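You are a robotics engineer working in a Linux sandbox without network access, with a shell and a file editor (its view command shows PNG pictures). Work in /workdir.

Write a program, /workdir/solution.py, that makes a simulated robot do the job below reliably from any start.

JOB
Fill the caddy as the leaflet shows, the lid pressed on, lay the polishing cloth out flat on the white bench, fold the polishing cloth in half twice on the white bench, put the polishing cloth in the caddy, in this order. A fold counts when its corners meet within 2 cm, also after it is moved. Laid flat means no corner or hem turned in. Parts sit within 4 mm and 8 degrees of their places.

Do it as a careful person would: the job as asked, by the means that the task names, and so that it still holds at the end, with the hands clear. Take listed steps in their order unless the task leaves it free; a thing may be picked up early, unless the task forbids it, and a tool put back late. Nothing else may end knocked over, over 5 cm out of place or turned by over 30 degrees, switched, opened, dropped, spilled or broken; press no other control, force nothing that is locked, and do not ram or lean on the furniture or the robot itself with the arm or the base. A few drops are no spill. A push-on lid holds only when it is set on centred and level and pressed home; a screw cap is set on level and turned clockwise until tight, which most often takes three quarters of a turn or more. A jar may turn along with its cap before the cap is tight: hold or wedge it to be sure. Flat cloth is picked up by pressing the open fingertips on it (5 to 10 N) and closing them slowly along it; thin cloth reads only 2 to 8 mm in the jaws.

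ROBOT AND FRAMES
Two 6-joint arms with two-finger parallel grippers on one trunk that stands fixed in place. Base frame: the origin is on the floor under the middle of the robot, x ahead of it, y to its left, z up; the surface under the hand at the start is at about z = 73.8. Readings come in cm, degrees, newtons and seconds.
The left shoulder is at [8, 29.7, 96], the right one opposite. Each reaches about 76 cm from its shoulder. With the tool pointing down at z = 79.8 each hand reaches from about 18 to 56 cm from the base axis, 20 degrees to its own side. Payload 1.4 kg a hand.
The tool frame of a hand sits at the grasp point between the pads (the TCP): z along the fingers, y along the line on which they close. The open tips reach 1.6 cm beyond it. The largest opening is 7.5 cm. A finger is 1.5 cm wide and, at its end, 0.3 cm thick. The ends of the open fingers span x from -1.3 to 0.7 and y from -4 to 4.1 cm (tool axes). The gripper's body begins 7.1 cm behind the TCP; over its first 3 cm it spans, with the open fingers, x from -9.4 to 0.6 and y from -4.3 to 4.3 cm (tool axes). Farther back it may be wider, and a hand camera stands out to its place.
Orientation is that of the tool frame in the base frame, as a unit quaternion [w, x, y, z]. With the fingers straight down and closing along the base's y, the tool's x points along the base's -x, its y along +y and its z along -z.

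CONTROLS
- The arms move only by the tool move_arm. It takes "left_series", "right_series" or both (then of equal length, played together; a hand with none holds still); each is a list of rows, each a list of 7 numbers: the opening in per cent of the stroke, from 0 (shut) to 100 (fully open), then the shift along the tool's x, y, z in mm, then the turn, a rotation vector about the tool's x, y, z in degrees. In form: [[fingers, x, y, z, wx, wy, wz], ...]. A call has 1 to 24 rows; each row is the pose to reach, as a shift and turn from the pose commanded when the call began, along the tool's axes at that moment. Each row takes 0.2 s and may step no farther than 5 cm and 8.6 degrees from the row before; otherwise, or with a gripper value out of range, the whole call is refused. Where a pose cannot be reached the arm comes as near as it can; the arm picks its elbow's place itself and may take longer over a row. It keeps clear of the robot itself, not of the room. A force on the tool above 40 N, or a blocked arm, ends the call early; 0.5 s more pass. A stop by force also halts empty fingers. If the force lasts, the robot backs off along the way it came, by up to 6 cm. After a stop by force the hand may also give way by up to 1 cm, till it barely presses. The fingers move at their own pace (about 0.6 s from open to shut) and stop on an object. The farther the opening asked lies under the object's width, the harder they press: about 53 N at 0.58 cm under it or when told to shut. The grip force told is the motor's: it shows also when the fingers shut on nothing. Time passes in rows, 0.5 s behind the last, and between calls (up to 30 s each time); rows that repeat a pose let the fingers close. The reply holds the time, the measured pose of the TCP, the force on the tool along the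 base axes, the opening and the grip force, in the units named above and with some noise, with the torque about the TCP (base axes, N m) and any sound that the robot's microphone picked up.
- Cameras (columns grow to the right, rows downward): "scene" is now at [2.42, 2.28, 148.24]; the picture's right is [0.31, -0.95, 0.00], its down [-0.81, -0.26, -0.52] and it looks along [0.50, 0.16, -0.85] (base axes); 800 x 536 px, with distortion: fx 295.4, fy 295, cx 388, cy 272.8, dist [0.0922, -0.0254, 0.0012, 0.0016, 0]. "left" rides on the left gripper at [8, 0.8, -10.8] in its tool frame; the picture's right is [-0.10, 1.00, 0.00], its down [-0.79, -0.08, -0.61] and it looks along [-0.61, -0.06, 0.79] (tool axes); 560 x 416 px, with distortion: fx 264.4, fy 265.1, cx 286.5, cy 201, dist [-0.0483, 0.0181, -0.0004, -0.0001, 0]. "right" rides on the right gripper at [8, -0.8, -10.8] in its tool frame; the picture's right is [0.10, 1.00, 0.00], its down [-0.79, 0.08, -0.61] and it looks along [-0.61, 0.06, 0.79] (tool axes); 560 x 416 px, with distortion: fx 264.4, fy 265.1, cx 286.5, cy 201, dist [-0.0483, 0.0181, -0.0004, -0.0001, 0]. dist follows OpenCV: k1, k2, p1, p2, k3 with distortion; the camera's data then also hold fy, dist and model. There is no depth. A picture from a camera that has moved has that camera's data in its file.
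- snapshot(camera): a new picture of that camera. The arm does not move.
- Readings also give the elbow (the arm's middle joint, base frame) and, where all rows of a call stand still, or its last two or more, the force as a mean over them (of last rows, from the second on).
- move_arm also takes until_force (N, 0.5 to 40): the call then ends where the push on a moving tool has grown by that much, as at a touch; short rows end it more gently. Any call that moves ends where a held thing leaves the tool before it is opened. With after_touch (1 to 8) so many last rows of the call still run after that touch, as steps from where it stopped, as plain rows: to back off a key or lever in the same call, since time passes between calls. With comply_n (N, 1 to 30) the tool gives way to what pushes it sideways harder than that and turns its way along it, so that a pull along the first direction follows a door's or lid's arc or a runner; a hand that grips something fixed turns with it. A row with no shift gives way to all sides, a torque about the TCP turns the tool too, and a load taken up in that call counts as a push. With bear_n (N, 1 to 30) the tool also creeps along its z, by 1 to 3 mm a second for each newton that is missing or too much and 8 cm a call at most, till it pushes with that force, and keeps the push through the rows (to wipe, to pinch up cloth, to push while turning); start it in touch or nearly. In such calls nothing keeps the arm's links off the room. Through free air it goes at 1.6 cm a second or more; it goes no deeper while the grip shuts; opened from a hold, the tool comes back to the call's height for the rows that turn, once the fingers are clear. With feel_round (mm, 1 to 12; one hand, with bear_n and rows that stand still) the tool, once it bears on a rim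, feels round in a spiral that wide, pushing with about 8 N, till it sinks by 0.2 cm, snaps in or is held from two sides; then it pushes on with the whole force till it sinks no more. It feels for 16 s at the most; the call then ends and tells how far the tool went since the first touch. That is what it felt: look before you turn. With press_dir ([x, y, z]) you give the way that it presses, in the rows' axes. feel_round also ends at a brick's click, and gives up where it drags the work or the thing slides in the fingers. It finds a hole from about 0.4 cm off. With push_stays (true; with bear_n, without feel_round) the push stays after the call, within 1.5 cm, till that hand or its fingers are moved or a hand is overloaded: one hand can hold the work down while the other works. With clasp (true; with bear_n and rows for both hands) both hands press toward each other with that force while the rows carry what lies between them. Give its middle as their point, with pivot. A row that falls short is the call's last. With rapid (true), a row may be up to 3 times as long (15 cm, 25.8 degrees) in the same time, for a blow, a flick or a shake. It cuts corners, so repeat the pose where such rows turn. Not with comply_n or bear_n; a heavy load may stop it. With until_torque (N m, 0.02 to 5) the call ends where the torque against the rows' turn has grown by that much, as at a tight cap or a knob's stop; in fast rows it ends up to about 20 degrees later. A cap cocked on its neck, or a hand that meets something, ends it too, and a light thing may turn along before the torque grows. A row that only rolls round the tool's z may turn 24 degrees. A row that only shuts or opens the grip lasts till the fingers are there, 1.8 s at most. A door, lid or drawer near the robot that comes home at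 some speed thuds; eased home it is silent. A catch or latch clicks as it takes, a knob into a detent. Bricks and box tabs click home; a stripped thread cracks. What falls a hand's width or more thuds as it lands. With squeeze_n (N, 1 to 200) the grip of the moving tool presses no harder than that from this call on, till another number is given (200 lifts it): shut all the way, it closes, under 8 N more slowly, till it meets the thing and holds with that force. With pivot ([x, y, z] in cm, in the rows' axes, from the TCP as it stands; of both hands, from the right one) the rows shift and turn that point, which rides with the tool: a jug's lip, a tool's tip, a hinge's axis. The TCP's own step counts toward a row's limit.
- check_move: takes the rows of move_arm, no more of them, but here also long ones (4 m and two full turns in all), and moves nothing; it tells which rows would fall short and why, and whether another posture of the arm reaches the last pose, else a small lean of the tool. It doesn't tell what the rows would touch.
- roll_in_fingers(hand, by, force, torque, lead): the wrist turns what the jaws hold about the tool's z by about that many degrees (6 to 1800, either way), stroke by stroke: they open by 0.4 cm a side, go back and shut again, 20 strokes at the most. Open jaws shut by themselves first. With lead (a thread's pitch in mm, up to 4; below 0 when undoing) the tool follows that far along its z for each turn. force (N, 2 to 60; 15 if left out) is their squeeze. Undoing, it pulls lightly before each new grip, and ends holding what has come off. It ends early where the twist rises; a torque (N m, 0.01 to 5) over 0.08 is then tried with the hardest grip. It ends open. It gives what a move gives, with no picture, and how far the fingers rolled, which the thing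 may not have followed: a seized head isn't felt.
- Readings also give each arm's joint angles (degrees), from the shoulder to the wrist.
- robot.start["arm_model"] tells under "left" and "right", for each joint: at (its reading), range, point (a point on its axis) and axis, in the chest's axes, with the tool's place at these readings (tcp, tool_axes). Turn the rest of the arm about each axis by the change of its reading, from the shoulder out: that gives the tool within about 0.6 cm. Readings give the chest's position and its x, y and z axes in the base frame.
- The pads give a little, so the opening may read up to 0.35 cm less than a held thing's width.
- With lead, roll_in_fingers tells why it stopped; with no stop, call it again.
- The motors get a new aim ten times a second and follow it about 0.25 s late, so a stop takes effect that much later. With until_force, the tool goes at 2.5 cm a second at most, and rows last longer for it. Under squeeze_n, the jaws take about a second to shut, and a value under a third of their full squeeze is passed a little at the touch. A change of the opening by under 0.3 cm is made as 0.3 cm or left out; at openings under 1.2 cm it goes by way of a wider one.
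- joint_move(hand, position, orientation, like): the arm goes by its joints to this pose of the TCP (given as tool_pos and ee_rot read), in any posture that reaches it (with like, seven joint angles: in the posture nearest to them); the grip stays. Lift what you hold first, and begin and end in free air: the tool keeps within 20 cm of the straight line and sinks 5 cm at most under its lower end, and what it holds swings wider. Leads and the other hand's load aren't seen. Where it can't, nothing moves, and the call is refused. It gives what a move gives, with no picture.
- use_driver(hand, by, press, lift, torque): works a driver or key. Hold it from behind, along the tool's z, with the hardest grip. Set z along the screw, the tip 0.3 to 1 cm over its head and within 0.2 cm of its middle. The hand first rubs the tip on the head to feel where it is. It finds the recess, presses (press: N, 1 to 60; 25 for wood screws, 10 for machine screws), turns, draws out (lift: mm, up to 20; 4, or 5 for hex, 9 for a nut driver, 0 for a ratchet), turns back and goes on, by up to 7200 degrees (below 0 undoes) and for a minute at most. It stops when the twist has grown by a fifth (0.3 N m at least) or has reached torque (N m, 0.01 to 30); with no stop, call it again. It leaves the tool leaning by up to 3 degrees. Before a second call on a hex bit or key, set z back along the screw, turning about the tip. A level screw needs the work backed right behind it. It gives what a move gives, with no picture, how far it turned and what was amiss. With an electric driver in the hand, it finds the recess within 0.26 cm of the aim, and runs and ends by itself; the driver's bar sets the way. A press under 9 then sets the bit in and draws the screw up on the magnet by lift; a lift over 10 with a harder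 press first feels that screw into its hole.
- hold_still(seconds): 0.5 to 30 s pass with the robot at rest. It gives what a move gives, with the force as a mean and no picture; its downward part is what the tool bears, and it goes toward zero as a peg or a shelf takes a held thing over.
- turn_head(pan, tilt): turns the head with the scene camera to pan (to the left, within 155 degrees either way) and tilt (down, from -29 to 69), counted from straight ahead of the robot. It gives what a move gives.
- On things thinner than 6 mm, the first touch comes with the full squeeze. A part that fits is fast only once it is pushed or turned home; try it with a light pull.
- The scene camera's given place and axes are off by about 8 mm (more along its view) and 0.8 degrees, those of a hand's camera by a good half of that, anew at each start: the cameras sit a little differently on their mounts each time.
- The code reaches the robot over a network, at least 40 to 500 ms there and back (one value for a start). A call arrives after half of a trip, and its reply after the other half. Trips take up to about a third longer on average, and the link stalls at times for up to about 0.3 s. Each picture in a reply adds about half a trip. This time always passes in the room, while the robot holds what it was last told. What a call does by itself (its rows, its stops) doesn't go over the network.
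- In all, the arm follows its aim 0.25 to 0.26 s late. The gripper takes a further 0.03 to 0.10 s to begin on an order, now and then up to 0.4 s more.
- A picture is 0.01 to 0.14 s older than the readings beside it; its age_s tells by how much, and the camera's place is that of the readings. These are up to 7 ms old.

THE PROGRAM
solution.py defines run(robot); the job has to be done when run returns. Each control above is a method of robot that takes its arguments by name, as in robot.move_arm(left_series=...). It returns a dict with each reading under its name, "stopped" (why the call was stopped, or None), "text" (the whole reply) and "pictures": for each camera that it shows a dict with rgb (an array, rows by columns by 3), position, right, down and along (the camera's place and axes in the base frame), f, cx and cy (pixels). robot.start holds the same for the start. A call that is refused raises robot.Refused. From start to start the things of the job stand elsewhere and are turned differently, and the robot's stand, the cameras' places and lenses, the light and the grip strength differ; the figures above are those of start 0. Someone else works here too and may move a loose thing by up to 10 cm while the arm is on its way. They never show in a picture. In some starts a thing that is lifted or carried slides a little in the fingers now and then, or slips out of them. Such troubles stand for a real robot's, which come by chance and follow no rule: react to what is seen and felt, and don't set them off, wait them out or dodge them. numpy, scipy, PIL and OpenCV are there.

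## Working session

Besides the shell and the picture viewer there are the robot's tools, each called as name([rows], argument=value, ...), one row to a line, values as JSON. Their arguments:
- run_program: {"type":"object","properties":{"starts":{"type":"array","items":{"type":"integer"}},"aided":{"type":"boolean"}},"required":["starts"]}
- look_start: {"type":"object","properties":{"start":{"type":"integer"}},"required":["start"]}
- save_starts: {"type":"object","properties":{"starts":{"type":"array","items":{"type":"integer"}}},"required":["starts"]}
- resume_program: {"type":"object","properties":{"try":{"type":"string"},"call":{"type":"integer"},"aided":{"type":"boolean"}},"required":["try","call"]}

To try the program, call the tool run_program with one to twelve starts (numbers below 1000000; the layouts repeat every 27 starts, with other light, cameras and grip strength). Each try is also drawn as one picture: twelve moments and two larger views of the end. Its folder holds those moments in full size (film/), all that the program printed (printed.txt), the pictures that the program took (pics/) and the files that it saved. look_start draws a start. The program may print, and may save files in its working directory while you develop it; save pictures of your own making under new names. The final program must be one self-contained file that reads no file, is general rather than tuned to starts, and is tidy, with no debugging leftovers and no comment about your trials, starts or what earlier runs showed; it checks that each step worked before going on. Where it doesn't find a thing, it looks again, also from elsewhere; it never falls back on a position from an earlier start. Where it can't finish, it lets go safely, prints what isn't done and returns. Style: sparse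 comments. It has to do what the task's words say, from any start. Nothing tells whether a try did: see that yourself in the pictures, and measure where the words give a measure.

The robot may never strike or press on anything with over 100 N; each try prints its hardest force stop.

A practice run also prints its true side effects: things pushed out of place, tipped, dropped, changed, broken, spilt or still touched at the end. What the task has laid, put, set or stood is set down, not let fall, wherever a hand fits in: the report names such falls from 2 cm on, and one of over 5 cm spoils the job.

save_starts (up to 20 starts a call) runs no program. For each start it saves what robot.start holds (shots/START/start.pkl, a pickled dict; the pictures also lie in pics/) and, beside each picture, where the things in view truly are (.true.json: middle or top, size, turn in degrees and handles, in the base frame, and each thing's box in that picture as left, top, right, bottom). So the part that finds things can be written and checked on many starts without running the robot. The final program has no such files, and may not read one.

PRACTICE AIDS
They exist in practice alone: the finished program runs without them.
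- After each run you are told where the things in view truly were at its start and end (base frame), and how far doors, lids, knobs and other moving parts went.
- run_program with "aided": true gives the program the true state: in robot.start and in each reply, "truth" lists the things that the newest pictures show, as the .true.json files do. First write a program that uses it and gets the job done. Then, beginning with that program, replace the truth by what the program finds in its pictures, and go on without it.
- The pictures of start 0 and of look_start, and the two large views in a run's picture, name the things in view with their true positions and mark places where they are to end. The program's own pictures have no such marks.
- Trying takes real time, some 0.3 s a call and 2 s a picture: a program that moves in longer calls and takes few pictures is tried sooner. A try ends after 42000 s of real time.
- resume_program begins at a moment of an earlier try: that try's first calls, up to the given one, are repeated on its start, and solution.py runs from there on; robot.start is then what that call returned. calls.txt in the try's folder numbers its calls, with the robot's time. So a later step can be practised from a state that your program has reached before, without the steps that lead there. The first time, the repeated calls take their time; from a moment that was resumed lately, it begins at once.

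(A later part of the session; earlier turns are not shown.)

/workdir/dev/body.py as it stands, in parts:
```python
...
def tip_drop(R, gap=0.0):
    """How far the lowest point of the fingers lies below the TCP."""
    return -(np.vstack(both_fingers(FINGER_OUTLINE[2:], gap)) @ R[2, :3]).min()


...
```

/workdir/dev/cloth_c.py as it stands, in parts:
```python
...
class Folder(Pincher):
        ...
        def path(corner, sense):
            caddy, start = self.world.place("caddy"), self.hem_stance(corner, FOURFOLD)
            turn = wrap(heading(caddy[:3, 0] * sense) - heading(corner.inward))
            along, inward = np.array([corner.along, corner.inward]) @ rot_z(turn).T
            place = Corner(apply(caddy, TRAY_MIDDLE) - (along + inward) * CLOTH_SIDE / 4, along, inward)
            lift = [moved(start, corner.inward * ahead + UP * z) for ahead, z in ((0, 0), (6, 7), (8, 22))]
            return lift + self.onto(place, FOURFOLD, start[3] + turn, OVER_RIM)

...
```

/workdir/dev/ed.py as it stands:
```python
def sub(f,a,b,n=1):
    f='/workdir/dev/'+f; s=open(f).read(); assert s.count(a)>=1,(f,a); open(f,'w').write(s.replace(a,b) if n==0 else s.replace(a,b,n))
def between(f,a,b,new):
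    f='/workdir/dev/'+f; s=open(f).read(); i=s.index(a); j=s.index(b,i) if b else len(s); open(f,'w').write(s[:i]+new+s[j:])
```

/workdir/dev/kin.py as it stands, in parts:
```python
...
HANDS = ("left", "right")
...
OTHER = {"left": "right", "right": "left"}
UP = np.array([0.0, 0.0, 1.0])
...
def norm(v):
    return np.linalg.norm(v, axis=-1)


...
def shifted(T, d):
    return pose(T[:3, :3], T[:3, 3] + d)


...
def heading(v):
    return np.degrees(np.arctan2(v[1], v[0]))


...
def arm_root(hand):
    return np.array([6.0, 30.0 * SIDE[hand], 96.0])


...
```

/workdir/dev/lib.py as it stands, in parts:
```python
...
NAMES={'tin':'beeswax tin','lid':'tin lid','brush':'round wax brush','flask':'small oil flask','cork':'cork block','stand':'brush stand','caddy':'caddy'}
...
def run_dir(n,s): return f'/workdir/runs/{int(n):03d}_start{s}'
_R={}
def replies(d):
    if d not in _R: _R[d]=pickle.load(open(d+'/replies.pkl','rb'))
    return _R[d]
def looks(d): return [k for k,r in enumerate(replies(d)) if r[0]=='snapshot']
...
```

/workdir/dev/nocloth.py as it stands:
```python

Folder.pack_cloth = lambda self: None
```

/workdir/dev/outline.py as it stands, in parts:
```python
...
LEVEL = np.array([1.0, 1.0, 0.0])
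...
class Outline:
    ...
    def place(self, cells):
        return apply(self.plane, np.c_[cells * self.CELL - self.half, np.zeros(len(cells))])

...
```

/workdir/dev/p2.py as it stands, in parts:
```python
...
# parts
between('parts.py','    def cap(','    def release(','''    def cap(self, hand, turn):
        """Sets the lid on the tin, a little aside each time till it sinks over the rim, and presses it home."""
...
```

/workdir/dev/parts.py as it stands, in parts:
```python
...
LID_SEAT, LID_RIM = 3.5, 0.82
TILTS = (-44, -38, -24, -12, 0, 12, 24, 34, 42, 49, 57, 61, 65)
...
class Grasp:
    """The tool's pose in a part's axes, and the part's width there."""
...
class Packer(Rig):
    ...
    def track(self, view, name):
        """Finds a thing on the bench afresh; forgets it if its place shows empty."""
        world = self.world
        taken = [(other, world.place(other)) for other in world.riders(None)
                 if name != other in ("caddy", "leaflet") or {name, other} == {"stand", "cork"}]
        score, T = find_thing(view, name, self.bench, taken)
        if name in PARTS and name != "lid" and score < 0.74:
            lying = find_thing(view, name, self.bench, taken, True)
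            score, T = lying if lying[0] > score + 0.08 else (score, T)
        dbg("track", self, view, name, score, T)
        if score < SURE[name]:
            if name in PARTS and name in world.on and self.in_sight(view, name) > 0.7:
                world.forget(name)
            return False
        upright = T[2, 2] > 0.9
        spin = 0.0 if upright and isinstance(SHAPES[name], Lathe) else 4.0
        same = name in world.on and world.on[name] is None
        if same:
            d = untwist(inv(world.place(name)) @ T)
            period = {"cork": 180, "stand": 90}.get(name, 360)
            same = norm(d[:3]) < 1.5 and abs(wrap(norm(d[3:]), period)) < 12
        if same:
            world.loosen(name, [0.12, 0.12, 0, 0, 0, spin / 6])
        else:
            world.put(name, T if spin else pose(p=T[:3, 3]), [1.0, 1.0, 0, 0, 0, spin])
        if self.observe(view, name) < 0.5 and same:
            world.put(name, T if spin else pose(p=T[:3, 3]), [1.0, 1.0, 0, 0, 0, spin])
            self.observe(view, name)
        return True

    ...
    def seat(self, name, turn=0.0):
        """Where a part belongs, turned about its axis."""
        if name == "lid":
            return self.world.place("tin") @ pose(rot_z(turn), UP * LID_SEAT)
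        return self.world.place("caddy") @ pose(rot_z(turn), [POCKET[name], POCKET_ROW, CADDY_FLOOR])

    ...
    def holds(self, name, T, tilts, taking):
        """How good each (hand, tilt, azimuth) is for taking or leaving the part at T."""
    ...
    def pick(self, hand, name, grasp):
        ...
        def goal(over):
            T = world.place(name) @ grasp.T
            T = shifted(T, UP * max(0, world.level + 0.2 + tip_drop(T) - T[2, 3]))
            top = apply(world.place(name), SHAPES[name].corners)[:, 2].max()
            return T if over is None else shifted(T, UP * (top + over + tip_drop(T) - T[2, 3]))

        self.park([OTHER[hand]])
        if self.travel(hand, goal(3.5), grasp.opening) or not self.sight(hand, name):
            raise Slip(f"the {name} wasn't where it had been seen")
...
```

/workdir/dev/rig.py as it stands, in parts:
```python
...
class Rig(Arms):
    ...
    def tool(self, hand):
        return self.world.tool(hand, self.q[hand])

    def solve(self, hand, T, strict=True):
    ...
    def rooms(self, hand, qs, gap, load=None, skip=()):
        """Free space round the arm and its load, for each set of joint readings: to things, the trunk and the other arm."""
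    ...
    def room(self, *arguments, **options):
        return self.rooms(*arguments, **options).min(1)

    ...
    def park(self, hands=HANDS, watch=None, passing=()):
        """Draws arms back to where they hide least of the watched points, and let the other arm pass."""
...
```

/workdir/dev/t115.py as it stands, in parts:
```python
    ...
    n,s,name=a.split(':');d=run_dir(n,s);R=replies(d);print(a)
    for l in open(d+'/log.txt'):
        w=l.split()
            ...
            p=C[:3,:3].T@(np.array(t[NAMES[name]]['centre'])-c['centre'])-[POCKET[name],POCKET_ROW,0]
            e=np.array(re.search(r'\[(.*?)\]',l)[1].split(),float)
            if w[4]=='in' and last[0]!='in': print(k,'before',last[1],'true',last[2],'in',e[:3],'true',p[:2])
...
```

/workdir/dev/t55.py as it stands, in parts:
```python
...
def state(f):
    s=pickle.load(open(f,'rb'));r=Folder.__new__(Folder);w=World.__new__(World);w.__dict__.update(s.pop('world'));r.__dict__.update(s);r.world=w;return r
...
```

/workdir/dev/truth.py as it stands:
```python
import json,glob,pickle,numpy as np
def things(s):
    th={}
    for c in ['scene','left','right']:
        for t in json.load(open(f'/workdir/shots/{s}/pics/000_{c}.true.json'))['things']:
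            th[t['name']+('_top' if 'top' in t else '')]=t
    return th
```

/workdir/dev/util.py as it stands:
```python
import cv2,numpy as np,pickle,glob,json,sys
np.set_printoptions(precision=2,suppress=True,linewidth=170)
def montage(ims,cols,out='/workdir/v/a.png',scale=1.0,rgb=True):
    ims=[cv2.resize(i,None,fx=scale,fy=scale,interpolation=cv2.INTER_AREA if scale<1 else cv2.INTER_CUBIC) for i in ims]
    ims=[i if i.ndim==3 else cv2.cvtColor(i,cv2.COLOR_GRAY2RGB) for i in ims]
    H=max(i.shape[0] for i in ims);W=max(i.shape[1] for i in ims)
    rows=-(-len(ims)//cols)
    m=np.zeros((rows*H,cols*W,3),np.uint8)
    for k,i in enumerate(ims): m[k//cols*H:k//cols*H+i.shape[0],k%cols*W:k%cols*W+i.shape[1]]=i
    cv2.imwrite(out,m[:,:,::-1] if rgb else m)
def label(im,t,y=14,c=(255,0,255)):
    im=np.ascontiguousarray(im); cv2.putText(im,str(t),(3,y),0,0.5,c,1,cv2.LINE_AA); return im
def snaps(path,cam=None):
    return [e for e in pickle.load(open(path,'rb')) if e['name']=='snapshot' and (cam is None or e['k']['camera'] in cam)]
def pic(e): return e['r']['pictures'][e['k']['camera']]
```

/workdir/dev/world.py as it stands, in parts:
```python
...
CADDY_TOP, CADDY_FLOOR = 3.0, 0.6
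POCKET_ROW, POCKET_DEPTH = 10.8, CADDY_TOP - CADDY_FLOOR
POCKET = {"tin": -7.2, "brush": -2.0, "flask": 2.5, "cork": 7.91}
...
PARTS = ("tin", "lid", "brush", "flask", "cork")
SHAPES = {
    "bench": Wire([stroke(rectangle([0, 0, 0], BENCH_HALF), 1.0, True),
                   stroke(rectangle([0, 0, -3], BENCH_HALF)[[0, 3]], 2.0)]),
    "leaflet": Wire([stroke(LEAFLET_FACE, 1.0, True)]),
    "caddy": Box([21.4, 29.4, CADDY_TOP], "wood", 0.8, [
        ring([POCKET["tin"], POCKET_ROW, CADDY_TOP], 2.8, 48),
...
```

```bash
cd /workdir/dev; python - <<'E'
from ed import *
sub('parts.py','''        world = self.world

        def goal(over):''','''        world, slant = self.world, UP

        def goal(over):''')
sub('parts.py','shifted(T, UP * (top + over + tip_drop(T) - T[2, 3]))\n\n        self.park([OTHER[hand]])\n','''shifted(T, slant * (top + over + tip_drop(T) - T[2, 3]))

        self.park([OTHER[hand]])
        if self.room(hand, [self.solve(hand, goal(3.5), False)], grasp.opening)[0] < 0:
            slant = UP - goal(None)[:3, 2] * LEVEL
''')
E
grep -n "^LEVEL" *.py | head -2; printf '\nFolder.pack_cloth = lambda self: setattr(self, "untidy", 0)\n' > nocloth.py; python build.py job opt nocloth
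```

```text
outline.py:7:LEVEL = np.array([1.0, 1.0, 0.0])
3370 lines
```

run_program(starts=[242,252,253,254,255,256,257,258,259,260,261,262], aided=true)

```text
start 242: the program ran to its end; ended at 274 s after 158 calls; force stops 0; side effects: none; picture: runs/138_start242/film.png
truly, at the start (base frame, cm): caddy middle [3.4, -59.9, 75.9], turned -136.0 degrees; beeswax tin middle [47.2, -44.2, 76.6], turned -123.0 degrees; round wax brush middle [37.4, -64.0, 79.9], turned -67.0 degrees; small oil flask middle [17.6, -36.0, 78.5], turned 114.0 degrees; cork block middle [34.4, -42.5, 76.8], turned 29.0 degrees; tin lid middle [36.6, -56.4, 74.9], turned -136.0 degrees; polishing cloth middle [49.6, -17.1, 77.0], its own corners [[49.1, -22.8, 74.5], [57.4, -24.6, 75.6], [53.0, -13.2, 77.2], [39.8, -9.6, 74.5]], 19% lying open; white bench top [38.7, -53.9, 74.4], turned -144.0 degrees
truly, at the end (base frame, cm): caddy middle [3.4, -59.9, 75.9], turned -136.0 degrees; round wax brush middle [12.3, -66.4, 80.5], turned -92.0 degrees; small oil flask middle [9.0, -69.5, 79.1], turned -71.0 degrees; cork block middle [5.1, -73.0, 77.4], turned -136.0 degrees; tin lid middle [16.0, -62.7, 79.1], turned 118.0 degrees; polishing cloth middle [49.6, -17.1, 77.0], its own corners [[49.1, -22.8, 74.5], [57.4, -24.6, 75.6], [53.0, -13.2, 77.2], [39.8, -9.6, 74.5]], 19% lying open; white bench top [38.7, -53.9, 74.4], turned -144.0 degrees; caddy top [0.6, -57.0, 75.0], turned -136.0 degrees; brush stand middle [24.1, -55.9, 75.6], turned -144.0 degrees; leaflet middle [41.7, -79.0, 87.7], turned -146.0 degrees
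tin@45 lid@67 brush@91 flask@130 cork@156 MEET [ 8.6 13.9] all 23.2 xy 23.1 real 298s

start 252: the program ran to its end; ended at 276 s after 183 calls; force stops 0; side effects: none; picture: runs/138_start252/film.png
truly, at the start (base frame, cm): caddy middle [50.2, -45.2, 74.7], turned -102.0 degrees; beeswax tin middle [47.3, -7.4, 75.4], turned 157.0 degrees; round wax brush middle [47.3, -15.4, 78.7], turned -65.0 degrees; small oil flask middle [56.3, -12.9, 77.4], turned -119.0 degrees; cork block middle [34.8, -8.0, 75.6], turned -176.0 degrees; tin lid middle [68.1, -8.0, 73.8], turned -56.0 degrees; polishing cloth middle [46.3, 16.8, 75.2], its own corners [[48.3, 12.4, 73.3], [53.8, 18.0, 74.1], [46.2, 22.1, 74.9], [32.5, 16.7, 73.3]], 24% lying open; white bench top [63.6, -11.7, 73.2], turned -99.0 degrees; caddy top [46.2, -44.3, 73.8], turned -102.0 degrees; brush stand middle [54.8, -23.5, 74.4], turned -99.0 degrees
truly, at the end (base frame, cm): caddy middle [50.1, -45.2, 74.7], turned -102.0 degrees; beeswax tin middle [62.3, -40.3, 76.0], turned -171.0 degrees; round wax brush middle [61.5, -45.3, 79.4], turned -96.0 degrees; small oil flask middle [60.2, -49.9, 78.0], turned -111.0 degrees; cork block middle [59.0, -55.0, 76.2], turned 79.0 degrees; tin lid middle [62.3, -40.3, 77.9], turned -68.0 degrees; polishing cloth middle [46.3, 16.8, 75.2], its own corners [[48.3, 12.4, 73.3], [53.8, 18.0, 74.1], [46.2, 22.1, 74.9], [32.5, 16.7, 73.3]], 24% lying open; white bench top [63.6, -11.7, 73.2], turned -99.0 degrees; caddy top [46.2, -44.4, 73.8], turned -102.0 degrees
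24:the tin has slipped tin@53 lid@96 brush@126 flask@158 cork@181 MEET [ 7.9 14.8] all 21.4 xy 21.3 real 334s

start 253: the program ran to its end; ended at 244 s after 180 calls; force stops 0; side effects: none; picture: runs/138_start253/film.png
truly, at the start (base frame, cm): caddy middle [36.7, -37.1, 74.9], turned -95.0 degrees; beeswax tin middle [29.6, -6.3, 75.6], turned 23.0 degrees; round wax brush middle [55.6, -23.6, 78.9], turned 10.0 degrees; small oil flask middle [39.5, -15.2, 77.5], turned -179.0 degrees; cork block middle [52.2, 8.8, 75.8], turned -42.0 degrees; tin lid middle [57.8, -9.7, 73.9], turned 1.0 degrees; polishing cloth middle [54.6, 18.9, 75.5], its own corners [[57.3, 14.2, 73.5], [64.3, 12.6, 75.1], [55.6, 21.4, 79.8], [42.2, 23.2, 73.5]], 23% lying open; white bench top [58.6, -9.7, 73.4], turned -105.0 degrees; caddy top [32.7, -36.7, 74.0], turned -95.0 degrees; brush stand middle [48.6, -20.5, 74.6], turned -105.0 degrees
truly, at the end (base frame, cm): caddy middle [36.7, -37.1, 74.9], turned -95.0 degrees; beeswax tin middle [48.0, -30.9, 76.2], turned -22.0 degrees; round wax brush middle [47.7, -36.0, 79.5], turned -5.0 degrees; small oil flask middle [47.3, -40.6, 78.1], turned 106.0 degrees; cork block middle [46.6, -45.9, 76.4], turned -95.0 degrees; tin lid middle [48.0, -30.9, 78.1], turned -24.0 degrees; polishing cloth middle [54.6, 18.9, 75.5], its own corners [[57.3, 14.2, 73.5], [64.3, 12.6, 75.1], [55.6, 21.4, 79.8], [42.2, 23.2, 73.5]], 23% lying open; white bench top [58.6, -9.7, 73.4], turned -105.0 degrees; caddy top [32.7, -36.7, 74.0], turned -95.0 degrees
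tin@49 lid@94 brush@121 flask@140 142:the cork wasn't where it had been seen cork@178 MEET [ 7.4 14.9] all 24.6 xy 24.5 real 310s

start 254: the program ran to its end; ended at 247 s after 172 calls; force stops 0; side effects: none; picture: runs/138_start254/film.png
truly, at the start (base frame, cm): caddy middle [40.9, -38.5, 75.0], turned -95.0 degrees; beeswax tin middle [56.3, -0.8, 75.7], turned -13.0 degrees; round wax brush middle [55.5, -12.2, 79.0], turned -153.0 degrees; small oil flask middle [45.5, -15.3, 77.6], turned 97.0 degrees; cork block middle [29.2, -5.1, 75.9], turned -17.0 degrees; tin lid middle [38.6, -8.2, 74.0], turned 20.0 degrees; polishing cloth middle [49.4, 21.3, 75.8], its own corners [[52.6, 16.6, 73.6], [58.5, 20.8, 75.7], [50.3, 25.4, 80.1], [38.0, 20.9, 73.7]], 20% lying open; white bench top [59.8, -10.3, 73.5], turned -102.0 degrees; caddy top [36.9, -38.2, 74.1], turned -95.0 degrees; brush stand middle [50.3, -21.6, 74.7], turned -102.0 degrees
truly, at the end (base frame, cm): caddy middle [40.9, -38.5, 75.0], turned -95.0 degrees; beeswax tin middle [52.3, -32.2, 76.3], turned -49.0 degrees; round wax brush middle [51.8, -37.4, 79.6], turned 171.0 degrees; small oil flask middle [51.3, -41.9, 78.2], turned 21.0 degrees; cork block middle [50.9, -47.3, 76.5], turned -95.0 degrees; tin lid middle [52.3, -32.2, 78.2], turned -16.0 degrees; polishing cloth middle [49.4, 21.3, 75.8], its own corners [[52.6, 16.6, 73.6], [58.5, 20.8, 75.7], [50.3, 25.4, 80.1], [38.0, 20.9, 73.7]], 20% lying open; white bench top [59.8, -10.3, 73.5], turned -102.0 degrees; caddy top [36.9, -38.2, 74.1], turned -95.0 degrees
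tin@49 lid@77 brush@103 flask@134 cork@170 MEET [ 7.5 14.6] all 20.6 xy 20.5 real 309s

start 255: the program ran to its end; ended at 325 s after 213 calls; force stops 0; side effects: none; picture: runs/138_start255/film.png
truly, at the start (base frame, cm): caddy middle [54.9, -23.7, 75.8], turned -92.0 degrees; beeswax tin middle [47.8, -2.1, 76.5], turned 151.0 degrees; round wax brush middle [65.9, 7.0, 79.8], turned -70.0 degrees; small oil flask middle [36.9, 10.6, 78.4], turned -22.0 degrees; cork block middle [43.4, 9.9, 76.7], turned -169.0 degrees; tin lid middle [62.6, 24.2, 74.8], turned 97.0 degrees; polishing cloth middle [47.9, 31.0, 76.1], its own corners [[51.7, 28.7, 74.4], [55.8, 34.8, 76.2], [45.5, 33.2, 79.6], [35.4, 24.7, 74.4]], 26% lying open; white bench top [65.2, 10.0, 74.3], turned -83.0 degrees; caddy top [50.9, -23.6, 74.9], turned -92.0 degrees; brush stand middle [60.0, -3.8, 75.5], turned -83.0 degrees
truly, at the end (base frame, cm): caddy middle [54.9, -23.8, 75.8], turned -92.0 degrees; beeswax tin middle [66.1, -17.0, 77.1], turned 129.0 degrees; round wax brush middle [72.0, -35.5, 75.5], turned -72.0 degrees; small oil flask middle [36.9, 10.6, 78.4], turned -22.0 degrees; cork block middle [43.4, 9.9, 76.7], turned -169.0 degrees; tin lid middle [66.1, -17.0, 79.0], turned 45.0 degrees; polishing cloth middle [47.9, 31.0, 76.1], its own corners [[51.7, 28.7, 74.4], [55.8, 34.8, 76.2], [45.5, 33.2, 79.6], [35.4, 24.7, 74.4]], 26% lying open; white bench top [65.2, 10.0, 74.3], turned -83.0 degrees; caddy top [50.9, -23.6, 74.9], turned -92.0 degrees
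Stopped, as the brush isn't in its place. Not packed: brush, flask, cork, cloth.
 place 195:no hand can bring the brush to its place 198:no hand can bring the brush to its place 200:no hand can bring the brush to its place 201:no hand can bring the brush to its place 204:no hand can bring the brush to its place 208:no hand can bring the brush to its place 210:no hand can bring the brush to its place 211:no hand can bring the brush to its place MEET [ 7.6 14.2] all 22.8 xy 22.8 real 415s

start 256: the program ran to its end; ended at 254 s after 169 calls; force stops 0; side effects: none; picture: runs/138_start256/film.png
truly, at the start (base frame, cm): caddy middle [46.6, -20.2, 75.5], turned -76.0 degrees; beeswax tin middle [49.7, 26.5, 76.2], turned -121.0 degrees; round wax brush middle [31.2, -4.3, 79.5], turned 30.0 degrees; small oil flask middle [47.0, 7.0, 78.1], turned -4.0 degrees; cork block middle [35.0, 3.6, 76.4], turned 107.0 degrees; tin lid middle [38.8, 22.8, 74.5], turned -49.0 degrees; polishing cloth middle [34.1, 40.9, 76.0], its own corners [[38.1, 38.1, 74.1], [41.9, 45.0, 76.1], [31.1, 41.5, 79.3], [23.0, 36.2, 74.1]], 21% lying open; white bench top [56.2, 13.3, 74.0], turned -80.0 degrees; caddy top [42.7, -21.1, 74.6], turned -76.0 degrees; brush stand middle [51.7, -0.7, 75.2], turned -80.0 degrees
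truly, at the end (base frame, cm): caddy middle [46.7, -20.3, 75.5], turned -76.0 degrees; beeswax tin middle [55.5, -10.8, 76.8], turned -120.0 degrees; round wax brush middle [56.7, -15.7, 80.1], turned -6.0 degrees; small oil flask middle [57.9, -20.2, 78.7], turned 30.0 degrees; cork block middle [59.0, -25.4, 77.0], turned 104.0 degrees; tin lid middle [55.5, -10.8, 78.7], turned -85.0 degrees; polishing cloth middle [34.1, 40.9, 76.0], its own corners [[38.1, 38.1, 74.1], [41.9, 45.0, 76.1], [31.1, 41.5, 79.3], [23.0, 36.2, 74.1]], 21% lying open; white bench top [56.2, 13.3, 74.0], turned -80.0 degrees; caddy top [42.8, -21.2, 74.6], turned -76.0 degrees
20:the tin wasn't where it had been seen tin@65 lid@99 brush@123 flask@148 cork@167 MEET [ 8.1 11. ] all 20.9 xy 20.8 real 307s

start 257: the program ran to its end; ended at 407 s after 256 calls; force stops 0; side effects: none; picture: runs/138_start257/film.png
truly, at the start (base frame, cm): caddy middle [50.2, -36.1, 75.2], turned -97.0 degrees; beeswax tin middle [51.2, 0.6, 75.9], turned 15.0 degrees; round wax brush middle [64.7, -13.8, 79.2], turned -127.0 degrees; small oil flask middle [34.9, -18.2, 77.8], turned 148.0 degrees; cork block middle [42.6, -12.4, 76.1], turned 74.0 degrees; tin lid middle [37.1, 2.1, 74.2], turned -96.0 degrees; polishing cloth middle [47.1, 21.7, 76.0], its own corners [[51.0, 19.1, 73.8], [58.5, 24.7, 76.3], [47.0, 27.3, 73.8], [37.0, 15.6, 73.8]], 21% lying open; white bench top [63.0, -1.7, 73.7], turned -94.0 degrees; caddy top [46.2, -35.6, 74.3], turned -97.0 degrees; brush stand middle [55.2, -14.1, 74.9], turned -94.0 degrees
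truly, at the end (base frame, cm): caddy middle [50.2, -36.1, 75.2], turned -97.0 degrees; beeswax tin middle [61.7, -30.3, 76.5], turned -22.0 degrees; round wax brush middle [61.1, -35.3, 79.8], turned -155.0 degrees; small oil flask middle [60.6, -39.7, 78.4], turned 1.0 degrees; cork block middle [59.9, -45.2, 76.7], turned 84.0 degrees; tin lid middle [61.7, -30.3, 78.4], turned -144.0 degrees; polishing cloth middle [47.1, 21.7, 76.0], its own corners [[51.0, 19.1, 73.8], [58.5, 24.7, 76.3], [47.0, 27.3, 73.8], [37.0, 15.6, 73.8]], 21% lying open; white bench top [63.0, -1.7, 73.7], turned -94.0 degrees; caddy top [46.2, -35.6, 74.3], turned -97.0 degrees
tin@38 lid@64 brush@96 flask@122 216:the cork didn't go into its pocket cork@254 MEET [14.4 12.1] all 23.5 xy 23.3 real 483s

start 258: the program ran to its end; ended at 243 s after 181 calls; force stops 0; side effects: none; picture: runs/138_start258/film.png
truly, at the start (base frame, cm): caddy middle [42.0, -32.1, 74.9], turned -91.0 degrees; beeswax tin middle [47.7, 8.4, 75.6], turned -109.0 degrees; round wax brush middle [41.1, -14.2, 78.9], turned 171.0 degrees; small oil flask middle [57.3, 1.2, 77.6], turned -19.0 degrees; cork block middle [32.7, -3.9, 75.8], turned -162.0 degrees; tin lid middle [52.4, -6.5, 74.0], turned 87.0 degrees; polishing cloth middle [43.3, 31.1, 75.6], its own corners [[43.6, 26.4, 73.5], [51.1, 28.6, 74.5], [40.0, 34.3, 77.8], [31.0, 33.4, 73.5]], 20% lying open; white bench top [58.6, -1.3, 73.4], turned -89.0 degrees; caddy top [38.0, -32.0, 74.0], turned -91.0 degrees; brush stand middle [51.9, -14.5, 74.6], turned -89.0 degrees
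truly, at the end (base frame, cm): caddy middle [42.0, -32.1, 74.9], turned -91.0 degrees; beeswax tin middle [53.0, -25.1, 76.2], turned -140.0 degrees; round wax brush middle [52.7, -30.4, 79.5], turned 150.0 degrees; small oil flask middle [52.7, -34.9, 78.2], turned 10.0 degrees; cork block middle [52.7, -40.2, 76.4], turned 89.0 degrees; tin lid middle [53.0, -25.1, 78.1], turned 45.0 degrees; polishing cloth middle [43.3, 31.1, 75.6], its own corners [[43.6, 26.4, 73.5], [51.1, 28.6, 74.5], [40.0, 34.3, 77.8], [31.0, 33.4, 73.5]], 20% lying open; white bench top [58.6, -1.3, 73.4], turned -89.0 degrees; caddy top [38.0, -32.0, 74.0], turned -91.0 degrees
tin@38 lid@66 brush@100 flask@130 cork@179 MEET [ 7.9 10. ] all 20.7 xy 20.7 real 326s

start 259: the program ran to its end; ended at 280 s after 258 calls; force stops 0; side effects: none; picture: runs/138_start259/film.png
truly, at the start (base frame, cm): caddy middle [54.6, -19.7, 75.3], turned 94.0 degrees; beeswax tin middle [45.6, 10.5, 76.0], turned 47.0 degrees; round wax brush middle [62.2, 10.4, 79.3], turned 76.0 degrees; small oil flask middle [38.2, 17.0, 78.0], turned -49.0 degrees; cork block middle [54.8, 17.3, 76.2], turned 5.0 degrees; tin lid middle [36.6, 6.4, 74.4], turned 66.0 degrees; polishing cloth middle [34.1, 40.9, 76.3], its own corners [[36.5, 37.6, 73.9], [43.2, 41.5, 75.7], [31.9, 44.9, 78.3], [22.1, 39.5, 73.9]], 18% lying open; white bench top [57.1, 13.8, 73.8], turned -76.0 degrees; caddy top [58.6, -19.4, 74.4], turned 94.0 degrees; brush stand middle [53.6, -0.5, 75.0], turned -76.0 degrees; leaflet middle [74.6, 19.9, 87.1], turned -76.0 degrees
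truly, at the end (base frame, cm): caddy middle [54.6, -19.7, 75.3], turned 94.0 degrees; beeswax tin middle [44.2, -27.6, 76.6], turned -1.0 degrees; round wax brush middle [44.2, -22.7, 80.0], turned 40.0 degrees; small oil flask middle [43.7, -18.0, 78.6], turned -86.0 degrees; cork block middle [43.3, -12.5, 76.8], turned -86.0 degrees; tin lid middle [44.2, -27.6, 78.5], turned 39.0 degrees; polishing cloth middle [34.1, 40.9, 76.3], its own corners [[36.5, 37.6, 73.9], [43.2, 41.5, 75.7], [31.9, 44.9, 78.3], [22.1, 39.5, 73.9]], 18% lying open; white bench top [57.1, 13.8, 73.8], turned -76.0 degrees; caddy top [58.6, -19.4, 74.4], turned 94.0 degrees
tin@35 lid@106 brush@158 flask@216 cork@255 MEET [ 8. 12.] all 21.3 xy 21.2 real 374s

start 260: the program ran to its end; ended at 149 s after 71 calls; force stops 0; side effects: none; picture: runs/138_start260/film.png
truly, at the start (base frame, cm): caddy middle [62.8, -28.1, 74.8], turned -90.0 degrees; beeswax tin middle [66.0, 17.3, 75.5], turned -127.0 degrees; round wax brush middle [62.2, 8.5, 78.8], turned 15.0 degrees; small oil flask middle [61.2, -2.3, 77.4], turned 81.0 degrees; cork block middle [52.9, 7.3, 75.7], turned 77.0 degrees; tin lid middle [79.2, -0.9, 73.8], turned 92.0 degrees; polishing cloth middle [60.3, 36.5, 75.6], its own corners [[64.3, 33.0, 73.4], [70.1, 40.2, 74.4], [59.9, 41.4, 78.4], [48.6, 32.5, 73.4]], 19% lying open; white bench top [75.2, 1.7, 73.3], turned -96.0 degrees; caddy top [58.8, -28.1, 73.9], turned -90.0 degrees; black bag middle [21.0, -72.6, 79.7]; sawdust sack middle [41.7, -71.7, 82.4]
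truly, at the end (base frame, cm): caddy middle [62.8, -28.1, 74.8], turned -90.0 degrees; beeswax tin middle [73.7, -20.8, 76.1], turned -156.0 degrees; round wax brush middle [62.2, 8.5, 78.8], turned 15.0 degrees; small oil flask middle [61.2, -2.3, 77.4], turned 81.0 degrees; cork block middle [52.9, 7.3, 75.7], turned 77.0 degrees; tin lid middle [79.2, -0.9, 73.8], turned 92.0 degrees; polishing cloth middle [60.3, 36.5, 75.6], its own corners [[64.3, 33.0, 73.4], [70.1, 40.2, 74.4], [59.9, 41.4, 78.4], [48.6, 32.5, 73.4]], 19% lying open; white bench top [75.2, 1.7, 73.3], turned -96.0 degrees; caddy top [58.8, -28.1, 73.9], turned -90.0 degrees
Stopped, as the lid isn't in its place. Not packed: lid, brush, flask, cork, cloth.
can bring the lid to its place 62:no hand can bring the lid to its place 63:no hand can bring the lid to its place 64:no hand can bring the lid to its place 65:no hand can bring the lid to its place 66:no hand can bring the lid to its place 67:no hand can bring the lid to its place 68:no hand can bring the lid to its place 69:no hand can bring the lid to its place MEET [ 9.3 15.2] all 22.9 xy 22.8 real 227s

start 261: the program ran to its end; ended at 209 s after 158 calls; force stops 0; side effects: none; picture: runs/138_start261/film.png
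truly, at the start (base frame, cm): caddy middle [28.1, -59.5, 76.0], turned -142.0 degrees; beeswax tin middle [43.5, -32.4, 76.7], turned -33.0 degrees; round wax brush middle [51.7, -34.7, 80.0], turned -126.0 degrees; small oil flask middle [33.0, -32.3, 78.6], turned -21.0 degrees; cork block middle [53.4, -48.4, 76.9], turned 43.0 degrees; tin lid middle [50.1, -24.4, 75.0], turned 141.0 degrees; polishing cloth middle [61.4, -2.0, 77.2], its own corners [[63.3, -5.7, 74.5], [71.6, -3.9, 75.9], [63.0, 3.1, 76.2], [49.0, -1.6, 74.5]], 17% lying open; white bench top [56.3, -39.1, 74.5], turned -126.0 degrees; caddy top [25.7, -56.4, 75.0], turned -142.0 degrees; brush stand middle [43.1, -45.6, 75.7], turned -126.0 degrees; leaflet middle [70.5, -53.2, 87.7], turned -132.0 degrees
truly, at the end (base frame, cm): caddy middle [28.1, -59.5, 76.0], turned -142.0 degrees; beeswax tin middle [40.4, -63.5, 77.3], turned -77.0 degrees; round wax brush middle [36.4, -66.8, 80.6], turned -178.0 degrees; small oil flask middle [32.8, -69.6, 79.2], turned -123.0 degrees; cork block middle [28.5, -73.1, 77.5], turned 38.0 degrees; tin lid middle [40.4, -63.5, 79.1], turned 89.0 degrees; polishing cloth middle [61.4, -2.0, 77.2], its own corners [[63.3, -5.7, 74.5], [71.6, -3.9, 75.9], [63.0, 3.1, 76.2], [49.0, -1.6, 74.5]], 17% lying open; white bench top [56.3, -39.1, 74.5], turned -126.0 degrees; caddy top [25.7, -56.4, 75.0], turned -142.0 degrees; sawdust sack middle [-9.1, -86.3, 83.6]; black bag middle [-27.5, -76.8, 80.8]; base block middle [-44.1, -76.6, 89.7], turned -100.0 degrees; base block middle [-44.4, -76.7, 86.5], turned -99.0 degrees; base block middle [-44.7, -76.9, 83.3], turned -104.0 degrees; long plinth middle [-48.5, -61.7, 86.5], turned -106.0 degrees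; base block middle [-45.1, -77.0, 80.1], turned -97.0 degrees
tin@30 lid@73 brush@95 flask@123 cork@155 MEET [ 8.6 14.9] all 22.8 xy 22.7 real 264s

start 262: the program ran to its end; ended at 252 s after 211 calls; force stops 0; side effects: none; picture: runs/138_start262/film.png
truly, at the start (base frame, cm): caddy middle [44.8, -38.7, 75.8], turned -86.0 degrees; beeswax tin middle [57.2, -14.7, 76.5], turned 81.0 degrees; round wax brush middle [58.4, -0.9, 79.8], turned -18.0 degrees; small oil flask middle [34.5, 8.4, 78.5], turned -97.0 degrees; cork block middle [37.7, -6.4, 76.7], turned -164.0 degrees; tin lid middle [46.6, -6.4, 74.9], turned 155.0 degrees; polishing cloth middle [42.0, 18.4, 76.8], its own corners [[45.0, 15.0, 74.4], [53.0, 18.5, 75.0], [42.2, 22.4, 77.5], [28.8, 17.0, 74.4]], 21% lying open; white bench top [56.6, -7.5, 74.3], turned -96.0 degrees; caddy top [40.8, -39.0, 74.9], turned -86.0 degrees; brush stand middle [48.4, -19.7, 75.5], turned -96.0 degrees
truly, at the end (base frame, cm): caddy middle [44.8, -38.7, 75.8], turned -86.0 degrees; beeswax tin middle [55.0, -30.8, 77.1], turned 64.0 degrees; round wax brush middle [55.5, -35.9, 80.4], turned -55.0 degrees; small oil flask middle [55.7, -40.5, 79.1], turned 126.0 degrees; cork block middle [56.0, -45.8, 77.3], turned 94.0 degrees; tin lid middle [55.0, -30.8, 79.0], turned 68.0 degrees; polishing cloth middle [42.0, 18.4, 76.8], its own corners [[45.0, 15.0, 74.4], [53.0, 18.5, 75.0], [42.2, 22.4, 77.5], [28.8, 17.0, 74.4]], 21% lying open; white bench top [56.6, -7.5, 74.3], turned -96.0 degrees; caddy top [40.8, -39.0, 74.9], turned -86.0 degrees
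tin@39 lid@68 brush@99 flask@125 cork@208 MEET [ 8.8 14.8] all 24.3 xy 24.2 real 341s
```

```bash
cd /workdir/dev; ./lg 138 255 0 400 zzz 130 | grep -A200 "STAGE lid" | grep "PLAN\|align\|SLIP\|!\|at \|LYING" | head -48; cat > t114.py <<'E'
from lib import *
from t55 import state
np.set_printoptions(precision=1,suppress=True,linewidth=220)
r=state(run_dir(138,260)+'/state_tin.pkl')
T=r.world.place('lid');print(T[:3,3],{n:r.world.place(n)[:3,3] for n in r.world.on})
r.mishaps=[]
print({k:round(v,1) for k,v in r.holds('lid',T,TILTS,True).items()})
print({k:round(v,1) for k,v in r.holds('lid',r.seat('lid'),TILTS,False).items()})
for hand in HANDS:
  for az in [heading(T[:3,3]-arm_root(hand))]:
    for tilt in (49,57,61,65,70,75,80):
        g=Grasp('lid',az,tilt);tool=T@g.T;q=r.solve(hand,tool,False)
        print(hand,az,tilt,q,(r.world.tool(hand,q)-tool)[:3,3],r.rooms(hand,[r.solve(hand,tool,False)],g.opening,skip=['lid',OTHER[hand]]))
E
python t114.py
```

```text
85 120s PLAN brush -3.68 right 61 30 70 False
91 128s at grasp [-0.06 0.19 0.15] [-6.3, -3.4, 1.8]
106 144s SLIP the place for the brush wasn't reached
116 160s PLAN brush -2.23 right 42 30 30 False
121 172s at grasp [-0.03 -0.02 -0.08] [-0.8, 0.2, 1.6]
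128 181s align brush [-0. -0.1 -0.41 0.14 -0.05 0.02]
130 182s align brush [-0.08 0.15 0.42 0.57 -0.22 0. ]
132 184s align brush [-0.02 0.15 0.2 0.52 -0.21 -0.01]
134 185s align brush [-0.02 0.14 0.15 0.45 -0.3 -0.01]
136 187s align brush [-0.15 -0.02 0.22 0.07 0.1 0.12]
138 188s align brush [-0.06 -0.2 -1.56 -0.34 0.08 0.05]
140 190s align brush [-0.09 -0.39 0.24 0.13 -0.09 -0.05]
142 192s align brush in [-0.09 -0.13 1.83 0.3 0.07 -0.03]
148 201s align brush seated [ 0. 0.07 0.44 -1.29 1.5 30. ]
148 201s PLAN brush -2.59 right 42 40 20 False
153 206s at grasp [-0.05 0.01 0.05] [-1.9, 0.1, 1.6]
160 213s align brush [0.02 0.09 0.18 0.29 0.09 0.01]
162 214s align brush [-0.15 0.1 0.26 0.09 0.07 0.07]
164 216s align brush [0.03 0.23 0.19 0.42 0.19 0.03]
166 217s align brush [-0.02 0.1 0.22 0.19 -0.11 -0.01]
168 219s align brush in [ 0.17 0.35 2.84 0.89 -0.04 0.03]
170 221s align brush in [ 0.68 1.01 2.89 2.62 -1.65 -0.86]
175 225s align brush [ 0.03 -0.15 0.12 -0.11 0.1 -0.03]
177 226s align brush [-0.04 0.29 0.31 0.81 -0.15 0.01]
179 228s align brush [-0.09 0.1 0.14 0.37 0.07 0. ]
181 229s align brush [ 0.12 -0.01 0.12 0. -0.12 -0.09]
183 230s align brush [-0.03 0.08 0.48 0.43 -0.08 -0.12]
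185 232s align brush [-0.04 0.09 0.15 0.3 0.22 0.1 ]
187 233s align brush in [ 0.16 0.49 2.74 1.16 -0.29 -0.1 ]
188 236s ! {'stopped': 'stopped in row 5 (right hand): the held thing left the tool; the commanded pose is now the measur
189 236s SLIP the brush has slipped
194 249s track None brush 0.55 [ 67.81 -36.27 74.81] LYING
[79.8 -0.5 73.4] {'leaflet': array([ 87.6, -10.3,  73.4]), 'caddy': array([ 63.7, -28. ,  73.4]), 'tin': array([ 74.5, -20.6,  74.2]), 'lid': array([79.8, -0.5, 73.4]), 'brush': array([62.5,  8.8, 73.4]), 'flask': array([61.8, -2. , 73.4]), 'cork': array([53.3,  7.4, 73.4]), 'stand': array([ 67.6, -10.3,  73.4])}
{}
{('right', 57, 10): np.float64(-4.5), ('right', 57, 20): np.float64(-1.7), ('right', 57, 30): np.float64(-1.6), ('right', 57, 40): np.float64(-1.6), ('right', 57, 50): np.float64(-1.6), ('right', 57, 60): np.float64(-1.7), ('right', 61, 20): np.float64(-6.5), ('right', 61, 30): np.float64(-1.8), ('right', 61, 40): np.float64(-1.8), ('right', 61, 50): np.float64(-1.9), ('right', 61, 60): np.float64(-1.9), ('right', 61, 70): np.float64(-2.0), ('right', 65, 0): np.float64(-2.8), ('right', 65, 30): np.float64(-4.4), ('right', 65, 40): np.float64(-4.4), ('right', 65, 50): np.float64(-4.4), ('right', 65, 60): np.float64(-4.4), ('right', 65, 70): np.float64(-4.5)}
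left -22.444760090149376 49 [-21.4  85.2  27.   19.7  -2.   -4.7] [-9.8  4.1  0.4] [[-0.7 20.7  8. ]]
left -22.444760090149376 57 [-21.4  87.7  27.    9.3  -2.   -4.7] [-7.5  3.1  0.7] [[-0.6 20.7  8. ]]
left -22.444760090149376 61 [-21.4  89.1  27.    3.9  -2.   -4.7] [-6.6  2.7  0.8] [[-1.4 20.7  8. ]]
left -22.444760090149376 65 [-21.4  90.6  27.   -1.6  -2.   -4.7] [-5.7  2.4  0.9] [[-2.2 20.7  8. ]]
left -22.444760090149376 70 [-21.4  92.6  27.   -8.7  -2.   -4.7] [-4.9  2.   1. ] [[-3.4 20.7  8. ]]
left -22.444760090149376 75 [-21.4  94.8  27.  -15.8  -2.   -4.7] [-4.2  1.7  1. ] [[-4.6 20.7  8. ]]
left -22.444760090149376 80 [-21.4  97.1  27.  -23.1  -2.   -4.7] [-3.8  1.6  1.1] [[-5.8 20.7  8. ]]
right 21.809922372927264 49 [21.9 85.1 27.  20.6 -0.8 -0.1] [-9.5 -3.8  0.4] [[-0.3 20.7  8. ]]
right 21.809922372927264 57 [21.9 87.5 27.  10.1 -0.8 -0.1] [-7.2 -2.9  0.7] [[-0.2 20.7  8. ]]
right 21.809922372927264 61 [21.9 88.9 27.   4.7 -0.8 -0.1] [-6.2 -2.5  0.8] [[-1.2 20.7  8. ]]
right 21.809922372927264 65 [21.9 90.4 27.  -0.8 -0.8 -0.1] [-5.4 -2.1  0.9] [[-2.2 20.7  8. ]]
right 21.809922372927264 70 [21.9 92.5 27.  -7.9 -0.8 -0.1] [-4.5 -1.8  0.9] [[-3.4 20.7  8. ]]
right 21.809922372927264 75 [ 21.9  94.7  27.  -15.1  -0.8  -0.1] [-3.9 -1.5  1. ] [[-4.7 20.7  8. ]]
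right 21.809922372927264 80 [ 21.9  97.   27.  -22.4  -0.7  -0.1] [-3.5 -1.4  1.1] [[-5.9 20.7  8. ]]
```

```bash
cd /workdir/dev; cat > t116.py <<'E'
from lib import *
import lib,re
np.set_printoptions(precision=2,suppress=True,linewidth=220)
cnt=0
for d in sorted(glob.glob('/workdir/runs/1[1-3][0-9]_start*')):
    if not os.path.exists(d+'/log.txt'): continue
    L=[l for l in open(d+'/log.txt') if ' seated ' in l]
    for l in L:
        w=l.split();name=w[3];k=int(w[0]);cnt+=1
        e=np.array(re.search(r'\[(.*?)\]',l)[1].split(),float)
        if norm(e[:3])>.3 or norm(e[3:5])>6:
            p=''
            if os.path.exists(d+'/replies.pkl'):
                R=replies(d);t=R[k][2]['truth'];t={x['name']+('_top' if 'top' in x else ''):x for x in (t['things'] if isinstance(t,dict) else t)}
                if NAMES[name] in t and 'caddy' in t:
                    c=t['caddy'];C=R[k][2]['view']['things']['caddy']
                    p=C[:3,:3].T@(np.array(t[NAMES[name]]['centre'])-c['centre'])-[POCKET[name.replace('lid','tin')],POCKET_ROW,SHAPES[name].height/2+CADDY_FLOOR-1.5+LID_SEAT*(name=='lid')]
            print(d[14:],k,name,e[:5],p)
    lib._R.clear()
print(cnt)
E
python t116.py
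```

```text
127_start178 71 lid [-0.12 -0.21  0.2   1.23 -1.99] [-0.14  0.    0.06]
127_start182 110 brush [-0.01  0.08  0.39 -2.25  0.19] [-0.03  0.42  0.  ]
127_start183 90 brush [ 0.01 -0.07  0.31  1.02  3.32] [ 0.02 -0.55 -0.  ]
136_start234 155 brush [-0.03  0.05  0.47 -1.67  1.  ] [-0.19  0.52  0.1 ]
136_start237 91 brush [-0.05 -0.06  0.4   1.42  2.6 ] [-0.19 -0.57  0.  ]
137_start241 121 brush [ 0.19  0.1   0.39 -2.86  0.02] [-0.45  0.45  0.1 ]
137_start251 107 brush [-0.02 -0.13  0.32  1.99  2.37] [0.22 0.04 0.  ]
138_start255 85 lid [-0.22  0.2   0.14  0.84 -1.26] [0.24 0.24 0.06]
138_start255 148 brush [ 0.    0.07  0.44 -1.29  1.5 ] [0.34 0.56 0.  ]
398
```

```bash
cd /workdir/dev; grep -n "^POCKET\|\"brush\":" world.py shapes.py find.py | cut -c1-260; cat > t117.py <<'E'
from lib import *
import lib,re
np.set_printoptions(precision=2,suppress=True,linewidth=220)
out={n:[] for n in PARTS}
for d in sorted(glob.glob('/workdir/runs/13[5-8]_start*')):
    if not os.path.exists(d+'/state_cork.pkl'): continue
    R=replies(d);done=set()
    for k in looks(d)[::-1]:
        if R[k][1]['camera']!='scene': continue
        t=R[k][2]['truth'];t={x['name']+('_top' if 'top' in x else ''):x for x in (t['things'] if isinstance(t,dict) else t)}
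        for name in PARTS:
            if name not in done and NAMES[name] in t and 'caddy' in t:
                c=t['caddy'];C=R[k][2]['view']['things']['caddy'];done.add(name)
                p=C[:3,:3].T@(np.array(t[NAMES[name]]['centre'])-c['centre'])-[POCKET[name.replace('lid','tin')],POCKET_ROW,SHAPES[name].height/2+CADDY_FLOOR-1.5+LID_SEAT*(name=='lid')]
                if norm(p)<2:
                    out[name].append(p)
                    if norm(p)>.33: print(d[14:],name,p,{a:b for a,b in t[NAMES[name]].items() if a not in('box','name','centre')})
        if len(done)==5: break
    lib._R.clear()
for n,P in out.items(): P=np.array(P);print(n,len(P),P.mean(0),P.std(0))
E
python t117.py
```

```text
world.py:6:POCKET_ROW, POCKET_DEPTH = 10.8, CADDY_TOP - CADDY_FLOOR
world.py:7:POCKET = {"tin": -7.2, "brush": -2.0, "flask": 2.5, "cork": 7.91}
world.py:25:    "brush": Lathe([(0.85, 0), (0.85, 4.4), (1.02, 5.8), (1.12, 5.85), (1.16, 7.9), (1.5, 10.7), (1.0, 11)],
135_start218 brush [-0.6   0.18  0.  ] {'size': [3.0, 3.0, 11.0], 'yaw': -26.0, 'tilt': 7, 'foot_top_z': [74.7, 86.1]}
135_start227 tin [-0.23 -0.37  0.04] {'size': [5.4, 5.4, 4.4], 'yaw': -49.0, 'tilt': 0, 'foot_top_z': [74.0, 78.4]}
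135_start227 lid [-0.23 -0.37  0.06] {'size': [6.0, 5.9, 1.1], 'yaw': -15.0, 'tilt': 0, 'foot_top_z': [77.5, 78.6]}
135_start227 brush [-0.32 -0.09 -0.  ] {'size': [3.0, 3.0, 11.0], 'yaw': 172.0, 'tilt': 0, 'foot_top_z': [74.0, 85.0]}
136_start230 brush [-0.16  0.32  0.  ] {'size': [3.0, 3.0, 11.0], 'yaw': -154.0, 'tilt': 6, 'foot_top_z': [74.7, 86.1]}
136_start235 tin [-0.12 -0.35  0.04] {'size': [5.4, 5.4, 4.4], 'yaw': 67.0, 'tilt': 0, 'foot_top_z': [75.0, 79.4]}
136_start235 lid [-0.12 -0.35  0.06] {'size': [6.0, 5.9, 1.1], 'yaw': 75.0, 'tilt': 0, 'foot_top_z': [78.5, 79.6]}
136_start237 cork [-0.3   0.15  0.02] {'size': [3.6, 5.0, 4.8], 'yaw': -95.0, 'tilt': 0, 'foot_top_z': [75.2, 80.0]}
137_start243 tin [-0.35 -0.35  0.04] {'size': [5.4, 5.4, 4.4], 'yaw': 110.0, 'tilt': 0, 'foot_top_z': [73.6, 78.0]}
137_start243 lid [-0.35 -0.35  0.06] {'size': [6.0, 5.9, 1.1], 'yaw': -22.0, 'tilt': 0, 'foot_top_z': [77.2, 78.3]}
137_start243 brush [-0.41 -0.19 -0.  ] {'size': [3.0, 3.0, 11.0], 'yaw': -127.0, 'tilt': 0, 'foot_top_z': [73.6, 84.6]}
137_start243 flask [-0.35  0.13  0.05] {'size': [3.2, 3.2, 8.3], 'yaw': -147.0, 'tilt': 0, 'foot_top_z': [73.6, 81.9]}
137_start243 cork [-0.41  0.28  0.02] {'size': [3.6, 5.0, 4.8], 'yaw': -84.0, 'tilt': 0, 'foot_top_z': [73.6, 78.4]}
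137_start244 brush [ 0.01 -0.45 -0.  ] {'size': [3.0, 3.0, 11.0], 'yaw': 9.0, 'tilt': 6, 'foot_top_z': [75.5, 86.8]}
137_start250 brush [-0.04  0.55  0.1 ] {'size': [3.0, 3.0, 11.0], 'yaw': 95.0, 'tilt': 7, 'foot_top_z': [74.3, 85.7]}Traceback (most recent call last):
  File "/workdir/dev/t117.py", line 13, in <module>
    c=t['caddy'];C=R[k][2]['view']['things']['caddy'];done.add(name)
                   ~~~~~~~~~~~~~~~~~~~~~~~~~^^^^^^^^^
KeyError: 'caddy'
```

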